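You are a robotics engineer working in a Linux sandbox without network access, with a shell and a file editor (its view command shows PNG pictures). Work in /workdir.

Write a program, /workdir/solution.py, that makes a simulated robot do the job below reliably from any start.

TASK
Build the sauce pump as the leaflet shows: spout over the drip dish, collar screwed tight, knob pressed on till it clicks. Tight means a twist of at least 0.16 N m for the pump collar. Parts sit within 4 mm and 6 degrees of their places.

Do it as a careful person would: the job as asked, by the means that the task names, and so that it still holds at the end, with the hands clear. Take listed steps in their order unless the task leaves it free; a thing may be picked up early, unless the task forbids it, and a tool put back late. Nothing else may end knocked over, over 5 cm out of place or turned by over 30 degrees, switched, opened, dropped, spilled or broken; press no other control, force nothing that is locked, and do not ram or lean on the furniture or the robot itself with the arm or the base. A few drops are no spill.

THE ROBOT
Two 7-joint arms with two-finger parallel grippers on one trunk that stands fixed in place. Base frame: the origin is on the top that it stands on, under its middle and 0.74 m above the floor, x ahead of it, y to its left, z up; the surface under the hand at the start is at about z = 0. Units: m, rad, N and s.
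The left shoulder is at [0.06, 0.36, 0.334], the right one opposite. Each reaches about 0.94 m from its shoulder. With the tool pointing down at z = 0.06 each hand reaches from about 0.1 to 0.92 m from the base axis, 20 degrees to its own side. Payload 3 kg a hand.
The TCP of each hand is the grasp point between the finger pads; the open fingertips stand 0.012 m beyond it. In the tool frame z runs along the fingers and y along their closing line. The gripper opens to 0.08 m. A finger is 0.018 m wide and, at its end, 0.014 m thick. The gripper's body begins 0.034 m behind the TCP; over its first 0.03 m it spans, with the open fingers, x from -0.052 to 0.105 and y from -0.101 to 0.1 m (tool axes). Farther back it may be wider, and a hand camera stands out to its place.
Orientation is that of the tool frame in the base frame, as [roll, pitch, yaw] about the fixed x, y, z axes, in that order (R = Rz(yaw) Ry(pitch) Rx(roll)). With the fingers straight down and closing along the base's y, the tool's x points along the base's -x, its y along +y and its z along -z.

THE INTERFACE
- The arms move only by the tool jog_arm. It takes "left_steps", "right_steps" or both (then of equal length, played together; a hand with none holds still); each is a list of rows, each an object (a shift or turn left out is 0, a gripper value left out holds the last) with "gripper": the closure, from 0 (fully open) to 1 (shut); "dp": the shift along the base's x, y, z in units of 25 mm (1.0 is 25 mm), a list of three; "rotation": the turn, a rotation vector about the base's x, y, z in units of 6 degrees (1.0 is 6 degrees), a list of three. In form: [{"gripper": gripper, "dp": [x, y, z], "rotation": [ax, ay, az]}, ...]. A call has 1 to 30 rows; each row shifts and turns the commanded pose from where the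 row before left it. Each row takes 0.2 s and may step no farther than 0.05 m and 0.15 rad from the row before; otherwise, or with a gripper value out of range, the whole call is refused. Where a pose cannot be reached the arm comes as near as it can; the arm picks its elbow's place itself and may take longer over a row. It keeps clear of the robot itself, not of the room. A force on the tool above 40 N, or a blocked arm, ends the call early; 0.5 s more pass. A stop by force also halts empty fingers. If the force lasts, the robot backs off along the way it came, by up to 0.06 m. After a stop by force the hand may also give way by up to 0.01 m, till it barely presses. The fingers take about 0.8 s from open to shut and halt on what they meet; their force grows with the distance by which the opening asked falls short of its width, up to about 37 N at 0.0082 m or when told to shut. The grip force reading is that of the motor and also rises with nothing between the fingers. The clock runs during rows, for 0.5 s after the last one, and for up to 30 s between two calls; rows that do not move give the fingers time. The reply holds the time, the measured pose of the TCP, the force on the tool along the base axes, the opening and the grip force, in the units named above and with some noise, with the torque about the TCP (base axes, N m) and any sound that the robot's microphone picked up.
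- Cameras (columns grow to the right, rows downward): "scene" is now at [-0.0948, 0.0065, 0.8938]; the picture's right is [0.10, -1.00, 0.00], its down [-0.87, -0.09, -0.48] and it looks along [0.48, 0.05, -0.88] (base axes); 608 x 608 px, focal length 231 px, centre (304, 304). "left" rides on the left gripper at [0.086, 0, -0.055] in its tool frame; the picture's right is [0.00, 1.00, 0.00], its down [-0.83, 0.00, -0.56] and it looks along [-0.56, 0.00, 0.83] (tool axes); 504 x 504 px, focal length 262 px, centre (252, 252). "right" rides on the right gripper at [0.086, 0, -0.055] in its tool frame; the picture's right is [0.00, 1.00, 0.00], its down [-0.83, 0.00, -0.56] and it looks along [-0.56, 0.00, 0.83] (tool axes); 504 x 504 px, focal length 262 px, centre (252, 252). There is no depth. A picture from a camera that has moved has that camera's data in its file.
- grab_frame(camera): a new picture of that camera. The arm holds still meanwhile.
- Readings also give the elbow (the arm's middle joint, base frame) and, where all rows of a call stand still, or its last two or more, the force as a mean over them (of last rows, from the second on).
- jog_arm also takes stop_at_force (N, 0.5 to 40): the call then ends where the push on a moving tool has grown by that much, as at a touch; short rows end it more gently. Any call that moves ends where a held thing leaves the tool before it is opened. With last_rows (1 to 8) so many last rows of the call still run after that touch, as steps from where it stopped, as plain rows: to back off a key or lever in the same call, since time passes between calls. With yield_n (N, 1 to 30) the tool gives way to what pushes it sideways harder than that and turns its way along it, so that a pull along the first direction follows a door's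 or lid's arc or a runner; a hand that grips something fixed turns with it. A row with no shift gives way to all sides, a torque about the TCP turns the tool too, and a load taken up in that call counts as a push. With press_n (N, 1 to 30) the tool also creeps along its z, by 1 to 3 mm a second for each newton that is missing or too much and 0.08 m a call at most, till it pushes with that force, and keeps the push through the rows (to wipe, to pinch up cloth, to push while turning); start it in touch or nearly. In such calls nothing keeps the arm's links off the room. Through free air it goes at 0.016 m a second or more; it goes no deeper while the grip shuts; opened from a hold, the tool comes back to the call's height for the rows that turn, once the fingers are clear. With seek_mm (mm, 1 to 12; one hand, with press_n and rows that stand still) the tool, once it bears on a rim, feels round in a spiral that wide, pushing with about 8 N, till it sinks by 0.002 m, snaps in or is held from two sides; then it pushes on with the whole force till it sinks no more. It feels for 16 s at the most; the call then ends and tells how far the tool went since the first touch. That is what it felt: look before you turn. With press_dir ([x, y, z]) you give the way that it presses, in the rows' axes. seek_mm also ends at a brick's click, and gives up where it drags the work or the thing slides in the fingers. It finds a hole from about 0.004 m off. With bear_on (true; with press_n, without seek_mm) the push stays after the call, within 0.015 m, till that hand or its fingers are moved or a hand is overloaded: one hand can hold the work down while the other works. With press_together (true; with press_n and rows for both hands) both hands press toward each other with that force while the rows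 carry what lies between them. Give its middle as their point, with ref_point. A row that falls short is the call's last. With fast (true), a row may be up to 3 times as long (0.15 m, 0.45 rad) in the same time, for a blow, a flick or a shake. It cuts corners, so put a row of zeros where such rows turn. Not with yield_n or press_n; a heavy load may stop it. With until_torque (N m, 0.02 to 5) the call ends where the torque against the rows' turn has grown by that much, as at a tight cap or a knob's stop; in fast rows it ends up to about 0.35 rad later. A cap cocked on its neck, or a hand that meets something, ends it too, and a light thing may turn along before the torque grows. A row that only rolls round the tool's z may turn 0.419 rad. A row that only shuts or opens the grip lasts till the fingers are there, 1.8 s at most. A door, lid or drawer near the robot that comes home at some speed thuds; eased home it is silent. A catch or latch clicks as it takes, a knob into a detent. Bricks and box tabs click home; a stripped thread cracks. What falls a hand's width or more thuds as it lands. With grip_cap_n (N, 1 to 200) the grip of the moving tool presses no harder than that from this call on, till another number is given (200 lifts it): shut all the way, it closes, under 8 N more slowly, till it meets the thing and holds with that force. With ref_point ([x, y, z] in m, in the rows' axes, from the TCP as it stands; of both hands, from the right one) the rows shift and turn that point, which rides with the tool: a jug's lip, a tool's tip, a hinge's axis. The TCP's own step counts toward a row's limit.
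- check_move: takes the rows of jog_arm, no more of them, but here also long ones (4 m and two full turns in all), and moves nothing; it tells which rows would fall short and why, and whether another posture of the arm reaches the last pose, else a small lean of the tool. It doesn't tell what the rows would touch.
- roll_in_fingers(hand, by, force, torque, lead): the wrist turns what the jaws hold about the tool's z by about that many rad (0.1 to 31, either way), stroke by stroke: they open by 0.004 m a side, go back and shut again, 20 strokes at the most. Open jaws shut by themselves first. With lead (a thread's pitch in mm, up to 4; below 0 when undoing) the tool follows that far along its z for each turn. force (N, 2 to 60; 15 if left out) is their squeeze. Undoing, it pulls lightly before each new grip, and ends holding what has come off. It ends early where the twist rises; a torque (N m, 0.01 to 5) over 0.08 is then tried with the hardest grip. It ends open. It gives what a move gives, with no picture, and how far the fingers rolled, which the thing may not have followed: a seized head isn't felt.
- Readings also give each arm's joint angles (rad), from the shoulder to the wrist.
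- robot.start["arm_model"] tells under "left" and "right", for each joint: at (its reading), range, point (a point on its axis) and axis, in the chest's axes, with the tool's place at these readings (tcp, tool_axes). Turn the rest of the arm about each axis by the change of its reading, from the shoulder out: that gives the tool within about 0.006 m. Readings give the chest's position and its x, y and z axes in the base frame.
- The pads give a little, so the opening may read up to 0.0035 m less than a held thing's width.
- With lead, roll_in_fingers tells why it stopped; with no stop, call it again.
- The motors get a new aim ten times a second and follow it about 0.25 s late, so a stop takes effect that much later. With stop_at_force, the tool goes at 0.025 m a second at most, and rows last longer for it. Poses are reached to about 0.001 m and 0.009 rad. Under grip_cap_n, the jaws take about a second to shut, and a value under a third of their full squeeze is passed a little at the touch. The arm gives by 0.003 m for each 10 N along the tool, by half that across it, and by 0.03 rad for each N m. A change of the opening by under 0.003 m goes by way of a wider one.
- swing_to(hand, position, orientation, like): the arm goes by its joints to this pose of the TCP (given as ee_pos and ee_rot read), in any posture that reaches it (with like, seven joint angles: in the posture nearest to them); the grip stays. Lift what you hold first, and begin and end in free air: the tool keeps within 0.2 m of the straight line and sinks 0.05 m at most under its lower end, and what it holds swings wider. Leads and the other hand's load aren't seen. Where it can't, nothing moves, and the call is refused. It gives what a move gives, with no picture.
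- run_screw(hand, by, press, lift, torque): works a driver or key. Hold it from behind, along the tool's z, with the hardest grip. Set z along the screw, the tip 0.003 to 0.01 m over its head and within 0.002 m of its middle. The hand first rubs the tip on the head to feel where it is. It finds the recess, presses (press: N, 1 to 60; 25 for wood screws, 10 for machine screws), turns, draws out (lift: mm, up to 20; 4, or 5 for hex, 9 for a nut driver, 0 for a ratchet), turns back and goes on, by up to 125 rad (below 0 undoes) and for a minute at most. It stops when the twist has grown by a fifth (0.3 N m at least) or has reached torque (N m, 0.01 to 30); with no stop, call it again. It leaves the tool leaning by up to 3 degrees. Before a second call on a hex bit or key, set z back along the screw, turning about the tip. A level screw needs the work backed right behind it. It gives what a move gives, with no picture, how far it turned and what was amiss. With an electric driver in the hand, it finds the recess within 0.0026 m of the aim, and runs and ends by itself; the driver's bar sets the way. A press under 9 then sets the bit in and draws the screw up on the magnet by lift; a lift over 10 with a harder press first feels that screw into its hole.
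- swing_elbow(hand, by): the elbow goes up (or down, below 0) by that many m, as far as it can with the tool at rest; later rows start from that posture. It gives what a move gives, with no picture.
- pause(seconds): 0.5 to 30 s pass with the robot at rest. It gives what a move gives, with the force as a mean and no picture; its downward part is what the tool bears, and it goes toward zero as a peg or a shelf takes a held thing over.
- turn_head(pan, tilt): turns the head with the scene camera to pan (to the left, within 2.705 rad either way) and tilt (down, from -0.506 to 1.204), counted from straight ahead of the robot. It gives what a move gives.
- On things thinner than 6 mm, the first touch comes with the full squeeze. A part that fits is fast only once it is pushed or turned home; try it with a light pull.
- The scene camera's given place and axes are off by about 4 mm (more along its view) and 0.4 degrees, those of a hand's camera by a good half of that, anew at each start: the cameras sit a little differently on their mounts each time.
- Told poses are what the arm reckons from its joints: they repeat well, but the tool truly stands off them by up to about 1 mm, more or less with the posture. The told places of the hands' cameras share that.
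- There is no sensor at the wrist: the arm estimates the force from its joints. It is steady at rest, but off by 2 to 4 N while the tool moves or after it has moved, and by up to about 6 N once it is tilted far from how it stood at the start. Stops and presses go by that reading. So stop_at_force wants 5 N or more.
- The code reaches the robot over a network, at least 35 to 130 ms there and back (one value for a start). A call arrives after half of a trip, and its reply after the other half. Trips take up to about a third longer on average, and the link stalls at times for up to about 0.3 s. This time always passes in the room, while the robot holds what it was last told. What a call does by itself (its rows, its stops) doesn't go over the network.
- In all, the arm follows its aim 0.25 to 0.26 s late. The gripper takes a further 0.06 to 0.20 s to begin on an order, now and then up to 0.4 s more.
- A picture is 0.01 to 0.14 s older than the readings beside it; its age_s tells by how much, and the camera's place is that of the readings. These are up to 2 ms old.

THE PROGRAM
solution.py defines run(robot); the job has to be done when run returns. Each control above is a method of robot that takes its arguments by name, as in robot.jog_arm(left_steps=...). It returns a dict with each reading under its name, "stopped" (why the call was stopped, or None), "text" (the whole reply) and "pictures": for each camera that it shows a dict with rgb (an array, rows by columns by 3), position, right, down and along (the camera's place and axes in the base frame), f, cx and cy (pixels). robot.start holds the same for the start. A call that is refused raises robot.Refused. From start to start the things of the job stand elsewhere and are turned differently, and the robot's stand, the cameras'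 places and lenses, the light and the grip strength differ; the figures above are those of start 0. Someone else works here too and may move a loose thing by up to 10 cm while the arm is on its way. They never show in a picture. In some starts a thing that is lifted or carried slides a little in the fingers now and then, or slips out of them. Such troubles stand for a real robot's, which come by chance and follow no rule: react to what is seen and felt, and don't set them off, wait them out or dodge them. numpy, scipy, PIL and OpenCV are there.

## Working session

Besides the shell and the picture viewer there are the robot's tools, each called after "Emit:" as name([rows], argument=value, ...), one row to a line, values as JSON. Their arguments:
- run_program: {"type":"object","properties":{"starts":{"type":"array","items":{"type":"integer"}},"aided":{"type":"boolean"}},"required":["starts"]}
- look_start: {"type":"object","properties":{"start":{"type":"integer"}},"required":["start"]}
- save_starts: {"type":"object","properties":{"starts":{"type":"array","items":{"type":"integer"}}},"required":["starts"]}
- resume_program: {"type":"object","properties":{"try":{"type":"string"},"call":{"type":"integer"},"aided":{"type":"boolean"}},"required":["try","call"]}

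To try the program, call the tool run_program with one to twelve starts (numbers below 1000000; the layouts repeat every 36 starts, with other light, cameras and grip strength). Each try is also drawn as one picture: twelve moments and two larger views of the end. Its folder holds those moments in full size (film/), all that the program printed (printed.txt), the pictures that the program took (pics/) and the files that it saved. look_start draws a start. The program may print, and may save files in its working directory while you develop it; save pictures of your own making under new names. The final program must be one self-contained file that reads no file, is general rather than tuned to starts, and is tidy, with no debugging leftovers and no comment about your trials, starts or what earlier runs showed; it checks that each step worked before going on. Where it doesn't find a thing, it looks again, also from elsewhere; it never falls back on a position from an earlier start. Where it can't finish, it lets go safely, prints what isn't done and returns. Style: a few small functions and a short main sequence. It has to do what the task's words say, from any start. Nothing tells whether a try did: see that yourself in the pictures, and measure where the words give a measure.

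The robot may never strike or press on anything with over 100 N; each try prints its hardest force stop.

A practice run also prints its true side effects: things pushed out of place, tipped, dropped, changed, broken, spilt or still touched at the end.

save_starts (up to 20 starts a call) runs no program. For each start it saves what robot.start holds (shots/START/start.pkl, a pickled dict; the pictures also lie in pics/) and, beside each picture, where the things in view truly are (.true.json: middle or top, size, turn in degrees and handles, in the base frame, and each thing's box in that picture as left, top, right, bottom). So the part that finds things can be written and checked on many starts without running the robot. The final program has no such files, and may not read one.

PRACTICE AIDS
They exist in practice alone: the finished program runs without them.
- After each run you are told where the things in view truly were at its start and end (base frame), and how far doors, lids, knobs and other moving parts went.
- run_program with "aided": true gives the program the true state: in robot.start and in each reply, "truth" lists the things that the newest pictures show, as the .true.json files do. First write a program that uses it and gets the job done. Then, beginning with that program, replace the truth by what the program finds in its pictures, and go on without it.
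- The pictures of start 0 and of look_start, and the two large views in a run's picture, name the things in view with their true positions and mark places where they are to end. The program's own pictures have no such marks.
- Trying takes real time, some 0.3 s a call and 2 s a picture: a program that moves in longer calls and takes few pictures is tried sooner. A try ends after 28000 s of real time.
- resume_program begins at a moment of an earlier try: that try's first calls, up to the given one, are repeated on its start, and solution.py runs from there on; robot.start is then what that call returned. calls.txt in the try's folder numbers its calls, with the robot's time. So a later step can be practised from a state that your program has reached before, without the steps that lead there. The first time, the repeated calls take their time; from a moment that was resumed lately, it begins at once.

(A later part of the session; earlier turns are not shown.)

View /workdir/v/a.png

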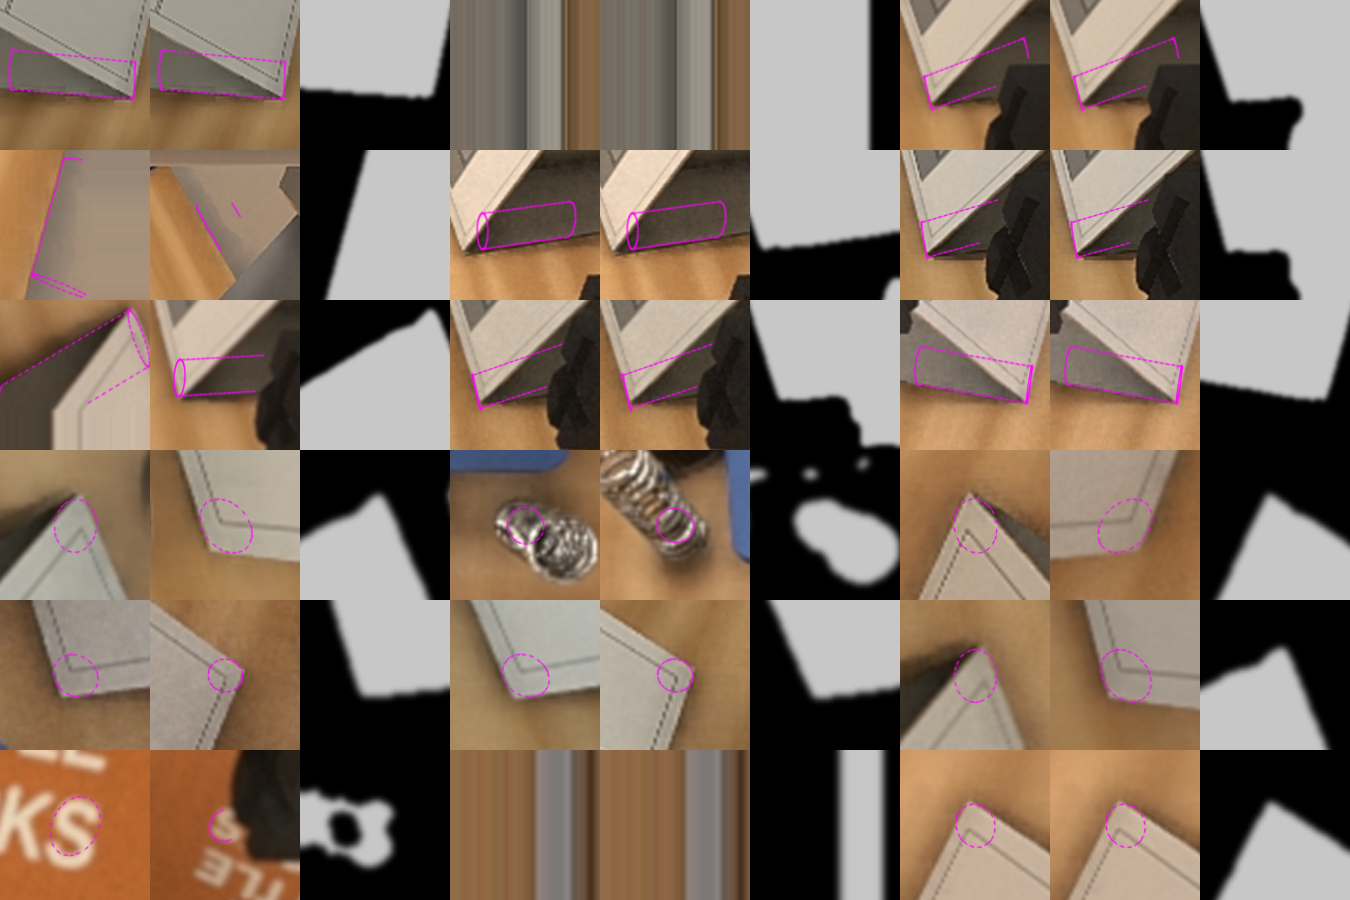

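```bash
cd /workdir && ls && wc -l src/*.py && cat src/geo.py src/shape.py src/things.py
```

```text
P.json
cal.pkl
dev.py
dev2.py
dims.py
e1.py
e2.py
e3.py
e4.py
e5.py
e5a.py
ev1.py
ev_a.txt
ev_b.txt
evall.sh
fits
lib0.py
meas.py
model7.py
models_p.py
mont.py
pics
runs
shots
show.py
solution.py
src
start0
t1.py
t2.py
t3.py
t4.py
t5.py
t6.py
t7.py
t8.py
t9.py
tab.py
v
   99 src/arm.py
  124 src/bench.py
  134 src/find.py
   72 src/geo.py
   37 src/kin0.py
   40 src/plan.py
  141 src/see.py
  136 src/shape.py
   53 src/things.py
  836 total
from copy import copy
from functools import lru_cache
from itertools import accumulate

import cv2
import numpy as np
from numpy.linalg import inv, norm
from scipy.sparse.csgraph import dijkstra
from scipy.spatial import ConvexHull, cKDTree
from scipy.spatial.transform import Rotation

X, Y, Z = np.eye(3)
RANDOM = np.random.default_rng(0)


class Trouble(Exception):
    """A step did not go as it should."""


# ---------------------------------------------------------------- poses

def unit(v):
    return v / (norm(v, axis=-1, keepdims=True) + 1e-12)


def shift(at):
    """4x4 pose, or a stack of them, that only shifts."""
    T = np.tile(np.eye(4), np.shape(at)[:-1] + (1, 1))
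    T[..., :3, 3] = at
    return T


def turn(vector):
    """4x4 pose, or a stack of them, that only turns by a rotation vector."""
    T = shift(0 * np.asarray(vector))
    T[..., :3, :3] = Rotation.from_rotvec(np.reshape(vector, (-1, 3))).as_matrix().reshape(T.shape[:-2] + (3, 3))
    return T


def spin(axis, degrees):
    return turn(np.radians(degrees)[..., None] * axis)


def frame(at, axes):
    """Pose from an origin and three nearly square axes."""
    return shift(at) @ turn(Rotation.from_matrix(np.transpose(axes)).as_rotvec())


def carry(T, points):
    """Rows of points moved by one pose, or by each of a stack of poses."""
    return points @ np.swapaxes(T[..., :3, :3], -1, -2) + T[..., None, :3, 3]


def spot(T, point):
    """One point moved by a pose, or by each of a stack of poses."""
    return T[..., :3, :3] @ point + T[..., :3, 3]


def gap(A, B):
    """Shift and rotation vector, in base axes, that lead from pose A to pose B."""
    R = B[..., :3, :3] @ np.swapaxes(A[..., :3, :3], -1, -2)
    vector = Rotation.from_matrix(R.reshape(-1, 3, 3)).as_rotvec().reshape(R.shape[:-1])
    return np.concatenate([B[..., :3, 3] - A[..., :3, 3], vector], -1)


def nudged(T, step, about=0 * X):
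    """Pose T after a shift and a turn in base axes, the turn about one of its own points."""
    hub = spot(T, about)
    return shift(hub + step[..., :3]) @ turn(step[..., 3:]) @ shift(-hub) @ T


DOWN = spin(Y, 180)


# ---------------------------------------------------------------- shapes

def ring(r, z, x=0, y=0, n=28):
    a = np.arange(n) * 2 * np.pi / n
    return np.stack([x + r * np.cos(a), y + r * np.sin(a), np.full(n, z)], 1)


def rect(a, b, z, x=0, y=0):
    return np.array([[x + a, y + b, z], [x - a, y + b, z], [x - a, y - b, z], [x + a, y - b, z]], float)


def drum(r, z0, z1, x=0, y=0):
    return np.vstack([ring(r, z0, x, y), ring(r, z1, x, y)])


def block(a, b, z0, z1, x=0, y=0):
    return np.vstack([rect(a, b, z0, x, y), rect(a, b, z1, x, y)])


def pipe(r, *joints):
    """Straight round pieces from joint to joint, each joint given as x and z."""
    joints = np.insert(np.array(joints, float), 1, 0, axis=1)
    return [carry(shift(a) @ turn(Y * np.arctan2(way[0], way[2])), drum(r, 0, norm(way))[::2])
            for a, way in zip(joints, np.diff(joints, axis=0))]


def helix(r, z0, z1, turns):
    a = np.linspace(0, 2 * np.pi * turns, 14 * turns)
    return np.stack([r * np.cos(a), r * np.sin(a), np.linspace(z0, z1, len(a))], 1)


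def edge_samples(a, b, face, other, sharp, pitch):
    """Rows of point, direction, both face normals, sharpness and length along one edge."""
    length = norm(b - a)
    n = int(length / pitch) + 1
    return [[*(a + (b - a) * (i + .5) / n), *((b - a) / length), *face, *other, sharp, length / n] for i in range(n)]


def hull_edges(hull, pitch):
    rows = []
    for f, k in np.argwhere(hull.neighbors > np.arange(len(hull.neighbors))[:, None]):
        face, other = hull.equations[[f, hull.neighbors[f, k]], :3]
        if face @ other < .9999:
            rows += edge_samples(*hull.points[np.delete(hull.simplices[f], k)], face, other, face @ other < .75, pitch)
    return rows


def hull_planes(hull):
    return np.unique(hull.equations.round(6), axis=0)


class Shape:
    """A thing's form in mm. The eye meets its convex solids, pipes, loops and wires; the arm meets its bulk."""

    def __init__(self, solids=(), pipes=(), loops=(), wires=(), bulk=None, pitch=6):
        solids, pipes = ([ConvexHull(piece / 1000) for piece in group] for group in (solids, pipes))
        bulk = [ConvexHull(piece / 1000) for piece in bulk] if bulk else solids + pipes
        pitch /= 1000
        self.opaque, self.planes = [hull_planes(h) for h in solids], [hull_planes(h) for h in bulk]
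        self.pieces, self.corners = [h.points for h in solids + pipes or bulk], np.vstack([h.points for h in bulk])
        self.half = np.ptp(self.corners, axis=0) / 2
        self.middle = self.corners.min(0) + self.half
        self.radius = norm(self.corners - self.middle, axis=1).max()
        skin = np.vstack([self.corners] + [np.array(hull_edges(h, pitch))[:, :3] for h in bulk])
        self.skin = skin[np.unique(skin // pitch, axis=0, return_index=True)[1]]
        rows = [row for h in solids for row in hull_edges(h, pitch)]
        rows += [row for h in pipes for row in hull_edges(h, pitch) if not row[12]]
        for points, face in loops:
            for a, b in zip(points / 1000, np.roll(points, 1, 0) / 1000):
                rows += edge_samples(a, b, face, face, True, pitch)
        for points in wires:
            for a, b in zip(points[1:] / 1000, points[:-1] / 1000):
                rows += edge_samples(a, b, 0 * X, 0 * X, True, pitch)
        self.edges = np.array(rows)

    def distance(self, points, enough=.03):
        """Lower bound of each point's distance from the bulk; negative inside."""
        out = (np.abs(points - self.middle) - self.half).max(-1)
        near = points[out < enough]
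        out[out < enough] = np.min([(near @ p[:, :3].T + p[:, 3]).max(-1) for p in self.planes], 0)
        return out

    def room(self, poses, other, T):
        """Distance from this shape, at each of the poses, to another shape at pose T."""
        poses = inv(T) @ poses
        out = other.distance(spot(poses, self.middle), self.radius + .03) - self.radius
        near = poses[out < .03]
        out[out < .03] = np.minimum(other.distance(carry(near, self.skin)).min(-1),
                                    self.distance(carry(inv(near), other.skin)).min(-1))
        return out

    def lowest(self, T):
        return (T[..., 2, :3] @ self.corners.T).min(-1) + T[..., 2, 3]

    def hides(self, points, eye):
        """Which points have a solid between them and the eye."""
        hidden = np.zeros(len(points), bool)
        for p in self.opaque:
            near, far = points @ p[:, :3].T + p[:, 3] + .0004, p[:, :3] @ eye + p[:, 3] + .0004
            cut = near / (near - far + 1e-12)
            enter = np.where(near > 0, np.where(far < 0, cut, 2), 0).max(1)
            leave = np.where((near <= 0) & (far > 0), cut, 1).min(1)
            hidden |= enter < leave
        return hidden

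    def outline(self, eye):
        """Visible edge points seen from the eye, with each edge's direction and length."""
        e = self.edges
        ray = unit(eye - e[:, :3])
        front, back = (ray * e[:, 6:9]).sum(1) >= 0, (ray * e[:, 9:12]).sum(1) >= 0
        keep = np.flatnonzero(np.where(e[:, 12] > 0, front | back, front != back))
        keep = keep[~self.hides(e[keep, :3], eye)]
        e, ray = e[keep], ray[keep]
        along = np.where(e[:, 12:13] > 0, e[:, 3:6], unit(np.cross(ray, e[:, 6:9] + e[:, 9:12])))
        return e[:, :3], along, e[:, 13] * norm(np.cross(e[:, 3:6], ray), axis=1)


@lru_cache(None)
def gripper(opening, seen=False):
    """The hand in its tool frame with the fingers that many mm apart, or as much of it as its camera sees."""
    w = opening / 2
    fingers = [piece * [1, side, 1] for side in (1, -1) for piece in (
        block(9, 7, -7, 12, 0, w + 7), np.vstack([rect(9.5, 5, -4, 0, w + 9), block(10.5, 8, -35, -22, 0, w + 19)]))]
    if seen:
        return Shape([piece * [1.12, 1, 1] + Z for piece in fingers] + [block(24, 103, -112, -33)], pitch=99)
    camera = np.vstack([block(5, 8, -97, -87, 30), block(19, 16, -82, -47, 95)])
    return Shape(fingers + [block(21, 103, -112, -34), block(12, 17, -81, -43, -40), camera,
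                            block(57, 92, -158, -112, -12), drum(46, -200, -112)[::2]], pitch=8)


TRUNK = Shape([drum(50, 0, 60), block(85, 28, 50, 112, -5), np.vstack([ring(20, 110), ring(50, 900, -40)])[::2]]
              + [piece for y in (360, -360) for piece in (
                  drum(60, 0, 280, 60, y), np.vstack([ring(72, 0, 60, y), rect(85, 97, 0, -10, y), ring(60, 140, 60, y),
                                                      rect(70, 55, 140, -10, y)]))], pitch=25)


# ---------------------------------------------------------------- the things of the job

def both(piece, axis):
    return [piece, piece * (1 - 2 * axis)]


SHAPES = {
    "leaflet": Shape([np.array([[x, y, z] for y in (-210, 210) for x, z in ((-94, 0), (-91, 0), (41, 265), (44, 265))])],
                     bulk=[np.vstack([rect(97, 211, 0), rect(30, 211, 267, 67)])], pitch=20),
    "board": Shape([block(99.8, 104.7, 0, 6.5)], bulk=[block(100, 105, 0, 8)], pitch=10),
    "cup": Shape([drum(24, 8, 46.5)], loops=[(ring(17.7, 46.5), Z)], bulk=[drum(24, 8, 48)]),
    "peg": Shape([drum(7.4, 8, 27.5)], pitch=4),
    "press": Shape([block(49.2, 119, 0, 17.5), *both(drum(5, 17.5, 102, 0, 100)[::2], Y)],
                   bulk=[block(50, 120, 0, 24), *both(drum(7, 20, 102, 0, 100)[::2], Y)], pitch=10),
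    "stand": Shape([block(98.3, 68.4, 0, 13, 29), block(63.2, 32.3, 13, 98.1)],
                   loops=[(rect(61.5, 30.5, 98.1), Z), (ring(28, 17, 97.5), Z)],
                   bulk=[block(100, 70, 0, 18, 29), block(64, 33, 13, 100)], pitch=8),
    "jar": Shape([np.vstack([rect(56.9, 26.4, 0), rect(59.8, 28.9, 114.8)])], loops=[(rect(57, 26, 114.8), Z)],
                 bulk=[*both(np.vstack([rect(57, 1.5, 0, 0, 25), rect(60, 1.5, 115, 0, 27.5)]), Y),
                       *both(np.vstack([rect(1.5, 26.5, 0, 55.5), rect(1.5, 29, 115, 58.5)]), X)], pitch=7),
    "body": Shape([drum(16.7, 0, 139.5), block(61.9, 29, 103, 106)],
                  pipe(4.8, (52, 106), (52, 122), (58, 128), (92, 128), (98, 122), (98, 110)), [(ring(14.4, 139.5), Z)]),
    "ball": Shape([np.vstack([ring(8 * np.cos(a), 8 + 8 * np.sin(a), n=16) for a in np.linspace(-1.4, 1.4, 9)])]),
    "spring": Shape([drum(12.8, 0, 75)], pitch=4),
    "plunger": Shape([drum(14.2, 0, 14.5), drum(5.6, 14.5, 91), drum(3.5, 91, 103.5)], pitch=4),
    "collar": Shape([drum(23.1, 0, 17.5)], loops=[(ring(6.9, 17.5), Z), (ring(18, 0), -Z)]),
    "knob": Shape([drum(11, 0, 13), np.vstack([ring(11, 13), drum(19, 15.4, 24.2), ring(10, 28.4), ring(3, 29)])],
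                  loops=[(ring(5, 0), -Z)]),
}
COIL = Shape(wires=[helix(12, .7, 74.5, 11), helix(12, .7, .7, 1), helix(12, 74.5, 74.5, 1)], bulk=[drum(13, 0, 75)])
SHAPES["second board"] = SHAPES["board"]
PARTS = ("jar", "body", "ball", "spring", "plunger", "collar", "knob")
FIXTURES = ("leaflet", "board", "second board", "press", "stand")
BENEATH = ("board", "second board", "cup", "peg")
ALL, HALF, ONE = np.arange(0, 360, 8), np.arange(0, 180, 8), np.zeros(1)
LOOKS = {  # colour, a point of that colour in mm, and the ways it rests: tilt about its x, turns on the table
    "leaflet": ("plain", (-60, 0, 66), [(0, np.arange(-36, 37, 4))]),
    "board": ("blue", (0, 0, 8), [(0, HALF)]),
    "second board": ("blue", (0, 0, 8), [(0, HALF)]),
    "press": ("green", (0, 0, 15), [(0, HALF)]),
    "stand": ("plain", (0, 0, 70), [(0, ALL)]),
    "jar": ("plain", (0, 0, 60), [(0, HALF), (91, ALL)]),
    "cup": ("blue", (0, 22, 46), [(0, ONE)]),
    "body": ("plain", (0, 0, 100), [(0, ALL), (83, ALL), (-83, ALL)]),
    "knob": ("green", (0, 0, 18), [(0, ONE), (180, ONE), (62, ALL[::3])]),
    "collar": ("plain", (0, 0, 9), [(0, ONE), (180, ONE), (90, ALL[::2])]),
    "plunger": ("plain", (0, 0, 8), [(0, ONE), (96, ALL), (25, ALL[::3]), (55, ALL[::2])]),
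    "spring": ("plain", (0, 0, 37), [(0, ONE), (90, HALF), (25, ALL[::3]), (55, ALL[::2])]),
    "ball": ("plain", (0, 0, 8), [(0, ONE)]),
    "peg": ("blue", (0, 0, 27), [(0, ONE)]),
}
```

```bash
cd /workdir && cat src/see.py src/find.py
```

```text
# ---------------------------------------------------------------- seeing

LENS = frame([.086, 0, -.055], [[0, 1, 0], [-.828, 0, -.5607], [-.5607, 0, .828]])


def blur(image, sigma):
    return cv2.GaussianBlur(image, (0, 0), sigma)


def morph(mask, operation, size):
    return cv2.morphologyEx(mask.astype(np.uint8), operation, cv2.getStructuringElement(cv2.MORPH_ELLIPSE, (size, size)))


def sample(image, uv):
    """Image values at rows of pixel places; zero outside the picture."""
    out = cv2.remap(image, uv.reshape(-1, uv.shape[-2], 2).astype(np.float32) - .5, None, cv2.INTER_LINEAR)
    return out.reshape(uv.shape[:-1] + image.shape[2:])


def edge_map(rgb):
    """Strength and direction of the edges, the direction as a doubled angle."""
    tone = blur(np.log(rgb.astype(np.float32) + 25), .6)
    gx, gy = (cv2.Scharr(tone, -1, *d) / 32 for d in ((1, 0), (0, 1)))
    field = np.dstack([(gy * gy - gx * gx).sum(2), -2 * (gx * gy).sum(2)])
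    energy = (gx * gx + gy * gy).sum(2)
    return field / (.5 * energy + blur(energy, 2) + .0015)[..., None]


def colour_mask(rgb, colour):
    """Pixels that are blue, green or plain (steel, white, black); print on orange cloth doesn't count."""
    r, g, b = np.moveaxis(blur(rgb.astype(np.float32), .8) + 12, 2, 0)
    blue, green = (b > 1.2 * r) & (b > 1.05 * g), (g > 1.2 * r) & (g > 1.15 * b)
    wood = (r > 1.45 * b) & (r < 1.6 * g)
    warmth, redness = (np.median(np.append(ratio[wood], usual)) for ratio, usual in ((r / b, 2), (r / g, 1.3)))
    cloth = morph(morph(r > 1.25 * redness * g, cv2.MORPH_OPEN, 5), cv2.MORPH_CLOSE, 25) > 0
    mask = {"blue": blue, "green": green, "plain": ~(blue | green | cloth | (r > .74 * warmth * b))}[colour]
    return morph(morph(mask, cv2.MORPH_OPEN, 3), cv2.MORPH_CLOSE, 9)


def agreement(edges, way):
    """How well sampled edges agree with these directions, from -1 to 1."""
    u, v = way[..., 0], way[..., 1]
    return (edges[..., 0] * (u * u - v * v) + 2 * edges[..., 1] * u * v) / (u * u + v * v + 1e-9)


class View:
    """One picture of a hand's camera, with the hand that is in front of it."""

    def __init__(self, picture, arm):
        self.arm, self.rgb, self.edges = arm, picture["rgb"], edge_map(picture["rgb"])
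        self.told = frame(picture["position"], [picture[k] for k in ("right", "down", "along")])
        self.f, self.centre = picture["f"], np.array([picture["cx"], picture["cy"]])
        self.tool = self.told @ inv(LENS)
        self.screens = [(gripper(round(1000 * arm.opening), seen=True), self.tool)]

    @lru_cache(40)
    def stencil(self, colour):
        """The same view, showing only what has this colour."""
        view = copy(self)
        view.rgb = np.dstack([blur(np.float32(200) * colour_mask(self.rgb, colour), 1.2)] * 3)
        view.edges = edge_map(view.rgb + 200)
        return view

    @property
    def T(self):
        return self.told @ self.arm.mount

    def project(self, local):
        return self.centre + self.f * local[..., :2] / np.maximum(local[..., 2:], 1e-3)

    def pixels(self, points):
        return self.project(carry(inv(self.T), points))

    def shows(self, points, others=()):
        """Which points lie in the picture and are not behind the hand or the other things."""
        seen = (np.abs(self.pixels(points) - self.centre) < self.centre - 4).all(-1)
        for shape, T in [*self.screens, *others]:
            own = carry(inv(T), np.vstack([points, self.T[:3, 3]]))
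            own, eye = own[:-1], own[-1]
            way = eye - own
            reach = np.clip(((shape.middle - own) * way).sum(1) / (way * way).sum(1), 0, 1)
            near = seen & (norm(own + reach[:, None] * way - shape.middle, axis=1) < shape.radius)
            if near.any():
                seen[near] = ~shape.hides(own[near], eye)
        return seen

    def outline(self, shape, T, others, steps):
        """Visible edge points of a shape, their normals and lengths in pixels, and the agreement across them."""
        points, along, length = shape.outline(spot(inv(T), self.T[:3, 3]))
        seen = self.shows(carry(T, points), others)
        if not seen.any():
            return np.zeros((0, 3)), np.zeros((0, 2)), np.zeros(0), np.zeros((0, len(steps)))
        points, ahead = carry(T, points[seen]), carry(T, points[seen] + 1e-4 * along[seen])
        uv = self.pixels(points)
        way = unit(self.pixels(ahead) - uv)
        normal = way[:, ::-1] * [1, -1]
        profile = agreement(sample(self.edges, uv[:, None] + steps[:, None] * normal[:, None]), way[:, None])
        return points, normal, length[seen] * self.f / norm(points - self.T[:3, 3], axis=1), profile

    def offsets(self, shape, T, others, reach):
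        """Per edge point: pixels to the nearest fitting edge, a weight, and the effect of moving the point."""
        steps = np.arange(-2 * reach - 1, 2 * reach + 1.1, .5)
        points, normal, length, profile = self.outline(shape, T, others, steps)
        lower, mid, upper = profile[:, :-2], profile[:, 1:-1], profile[:, 2:]
        merit = mid * (mid >= np.maximum(lower, upper)) * np.exp(-.5 * (steps[1:-1] / reach) ** 2)
        pick = np.arange(len(points)), merit.argmax(1)
        bend = np.maximum(2 * mid[pick] - lower[pick] - upper[pick], 1e-6)
        offset = steps[1:-1][pick[1]] + np.clip(.25 * (upper[pick] - lower[pick]) / bend, -.5, .5)
        p = carry(inv(self.T), points)
        slope = np.column_stack([normal, -(normal * p[:, :2]).sum(1) / p[:, 2]]) * self.f / p[:, 2:]
        return points, offset, np.maximum(merit[pick], 0) * np.minimum(length, 8) / 8, slope @ self.T[:3, :3].T


def lever(points, slope, hub):
    """Effect on each edge point of shifts, and of turns about a hub."""
    return np.hstack([slope, np.cross(points - hub, slope)])


def fit(shape, T, views, others, slack, reaches=(4, 3, 3, 2, 2, 1.5, 1, 1), axes=np.eye(4), hub=None):
    """Pull a shape's outline onto the pictures' edges; slack is how far pose T may be off along the axes."""
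    hub, first, A = shape.middle if hub is None else hub, T, np.kron(np.eye(2), axes[:3, :3])
    stiff = A @ np.diag(1 / np.square(slack)) @ A.T
    for reach in reaches:
        H, g = stiff.copy(), stiff @ gap(T @ shift(hub), first @ shift(hub))
        for view in views:
            points, offset, weight, slope = view.offsets(shape, T, others, reach)
            J = lever(points, slope, spot(T, hub))
            H, g = H + (J.T * weight) @ J, g + (J.T * weight) @ offset
        T = nudged(T, np.linalg.solve(H, g), hub)
    return T


def support(shape, T, views, others):
    """Mean agreement of the pictures' edges with the visible outline, and that outline's length in pixels."""
    total = size = 0.0
    for view in views:
        _, _, length, profile = view.outline(shape, T, others, np.array([-.6, 0, .6]))
        total, size = total + profile.max(1) @ length, size + length.sum()
    return total / (size + 20), size


# ---------------------------------------------------------------- finding

FLAT, LOOSE = (.02, .02, .0003, .002, .002, .2), (.01, .01, .003, .1, .1, .3)
SIGHTS = unit(np.array([ring(np.sqrt(1 - z * z), z, n=233)[89 * i % 233] for i, z in enumerate(np.linspace(-1, 1, 233))]))


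def unexplained(view, known):
    """Mask of the pixels that show neither the robot nor a known thing."""
    mask = np.ones(view.rgb.shape[:2], np.uint8)
    for shape, T in [*view.screens, (TRUNK, np.eye(4)), *known]:
        for piece in shape.pieces:
            local = carry(inv(view.T) @ T, piece)
            if (local[:, 2] > .005).sum() > 2:
                cv2.fillConvexPoly(mask, cv2.convexHull(view.project(local[local[:, 2] > .005]).astype(np.int32)), 0)
    return cv2.erode(mask, np.ones((3, 3))).astype(np.float32)


@lru_cache(None)
def sketches(shape):
    """For each line of sight, some points of the outline and then a point just beside each along its edge."""
    found = []
    for sight in SIGHTS:
        points, along, length = shape.outline(shape.middle + .35 * sight)
        pick = np.searchsorted(np.cumsum(length), np.linspace(.01, .99, 44) * length.sum())
        found.append(np.vstack([points[pick], points[pick] + .002 * along[pick]]))
    return np.array(found, np.float32)


def rough_scores(shape, poses, views, fields):
    """For each pose, how well its outline agrees with the spread edges in all views that show it."""
    total, seen = np.zeros((2, len(poses)))
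    for view, field in zip(views, fields):
        inside = np.flatnonzero((np.abs(view.pixels(spot(poses, shape.middle)) / view.centre - 1) < 1 + shape.radius).all(1))
        for part in (inside[i:i + 2000] for i in range(0, len(inside), 2000)):
            local = (inv(view.T) @ poses[part]).astype(np.float32)
            sight = (spot(local, shape.middle)[:, None] @ local[:, :3, :3])[:, 0] @ -SIGHTS.T
            uv = view.project(carry(local, sketches(shape)[sight.argmax(1)]))
            found = sample(field, uv[:, :44])
            total[part] += agreement(found, uv[:, 44:] - uv[:, :44]).mean(1)
            seen[part] += found[..., 2].mean(1)
    return total / (seen + .8)


def spread_edges(views, mask, step):
    """Mean edge field of some versions of one view, spread by about a step, with the mask as third layer."""
    fields = [blur(view.edges * mask[..., None], 430 * step) for view in views]
    return np.dstack([np.mean([f / (norm(f, axis=2, keepdims=True) + .0012 / step) for f in fields], 0), mask])


def floor_height(things, places):
    """Height of the table or board under each place."""
    places = places * [1, 1, 0] + .004 * Z
    on = [SHAPES[n].distance(carry(inv(T), places)) < 0 for n, T in things.items() if "board" in n]
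    return .008 * np.any([np.zeros(len(places), bool)] + on, 0)


def resting_poses(name, attitudes, stencils, masks, things, step):
    """Poses all over the table, in these attitudes, at which most views show the thing's colour."""
    shape, (_, core, _) = SHAPES[name], LOOKS[name]
    table = np.mgrid[-.06:.7:step, -.66:.7:step, 0:1].T
    if name not in FIXTURES:
        table[..., 2] = floor_height(things, table.reshape(-1, 3)).reshape(table.shape[:-1])
    poses, apart = [], [cv2.distanceTransform(np.uint8(s.rgb[..., 0] < 100), cv2.DIST_L2, 3) for s in stencils]
    for attitude, turns in attitudes:
        attitude = attitude @ shift(-np.divide(core, 1000))
        places, votes = table - Z * shape.lowest(attitude), 0
        for view, mask, distance in zip(stencils, masks, apart):
            uv = view.pixels(places)
            votes += (sample(mask, uv) > .9) * np.where(sample(distance, uv) < 1 + 160 * shape.radius, 1, -1)
        poses.append((shift(places[votes > 0])[:, None] @ spin(Z, turns) @ attitude).reshape(-1, 4, 4))
    return np.concatenate(poses)


def guesses(name, attitudes, views, things, step):
    """The likeliest few poses of a thing, at first resting flat and then shaken about."""
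    shape, stencils = SHAPES[name], [view.stencil(LOOKS[name][0]) for view in views]
    known = [(SHAPES[n], T) for n, T in things.items() if name in FIXTURES or n not in BENEATH]
    masks = [unexplained(view, known) for view in views]
    fields = [spread_edges([s] if name == "spring" else [s, v], m, step) for s, v, m in zip(stencils, views, masks)]
    poses = resting_poses(name, attitudes, stencils, masks, things, step)
    score, marks, best = rough_scores(shape, poses, views, fields), carry(poses, shape.middle + np.diag(shape.half)), []
    while len(best) < 14 and (score > .05).any():
        best.append(score.argmax())
        score[norm(marks - marks[best[-1]], axis=2).max(1) < 3 * step] = 0
    poses, free = poses[best], name in PARTS
    for size in (1, 1, .6, .4, .3) if best else ():
        steps = RANDOM.normal(0, size, (80, len(poses), 6)) * [step, step, .003 * free, .12 * free, .12 * free, .08]
        tried = np.concatenate([poses[None], nudged(poses, steps, shape.middle)])
        score = rough_scores(shape, tried.reshape(-1, 4, 4), views, fields).reshape(tried.shape[:2])
        score -= 20 * np.maximum(np.abs(shape.lowest(tried) - .004) - .005, 0) * free
        poses = tried[score.argmax(0), range(len(poses))][np.argsort(-score.max(0))]
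    return poses[:6]


def settle(name, T, views, things, reaches=(4, 3, 3, 2, 2, 1.5, 1, 1)):
    """A thing's best fit near pose T, with a score for its edges and its colour."""
    shape, others = SHAPES[name], [(SHAPES[n], P) for n, P in things.items() if n != name]
    views = [view for view in views if view.shows(carry(T, shape.corners)).any()]
    stencils = [view.stencil(LOOKS[name][0]) for view in views]
    views = stencils if name == "spring" else views
    T = fit(shape, T, views, others, LOOSE if name in PARTS else FLAT, reaches)
    flesh = carry(T, np.vstack([p.mean(0) + s * (p - p.mean(0)) for p in shape.pieces[:2] for s in (.3, .7)]))
    coloured = [sample(s.rgb[..., 0], s.pixels(flesh))[s.shows(flesh, others)] / 200 for s in stencils]
    return support(shape, T, views, others)[0] * np.concatenate([[.5], *coloured]).mean() ** .5, T


def search(name, views, things, attitudes):
    step = np.clip(SHAPES[name].radius / 13, .004, .016)
    found = [settle(name, T, views, things, np.geomspace(2 + 300 * step, 1, 7)) for T in guesses(name, attitudes, views, things, step)]
    return sorted(found, key=lambda f: -f[0])


def calibrate(arms, views, things):
    """Fit the cameras' mounts together with the places of the big flat things."""
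    names = [name for name in FIXTURES if name in things]
    for reach in (3, 2, 2, 1.5, 1, 1):
        H = np.diag(np.r_[np.tile([.002] * 3 + [.004] * 3, 2), np.tile([.05, .05, .0002, .001, .001, .5], len(names))] ** -2.)
        g = H[:, :12] @ np.concatenate([gap(arm.mount, np.eye(4)) for arm in arms])
        for k, name in enumerate(names):
            others = [(SHAPES[n], T) for n, T in things.items() if n != name]
            for view in views:
                points, offset, weight, slope = view.offsets(SHAPES[name], things[name], others, reach)
                J = np.zeros((len(points), len(H) // 6, 6))
                J[:, arms.index(view.arm)] = -lever(points, slope, view.T[:3, 3]) @ np.kron(np.eye(2), view.T[:3, :3])
                J[:, 2 + k] = lever(points, slope, things[name][:3, 3])
                J = J.reshape(len(points), len(H))
                H, g = H + (J.T * weight) @ J, g + (J.T * weight) @ offset
        steps = np.linalg.solve(H, g).reshape(-1, 6)
        for arm, step in zip(arms, steps):
            arm.mount = nudged(arm.mount, step)
        for name, step in zip(names, steps[2:]):
            things[name] = nudged(things[name], step * [1, 1, 0, 0, 0, 1])
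```

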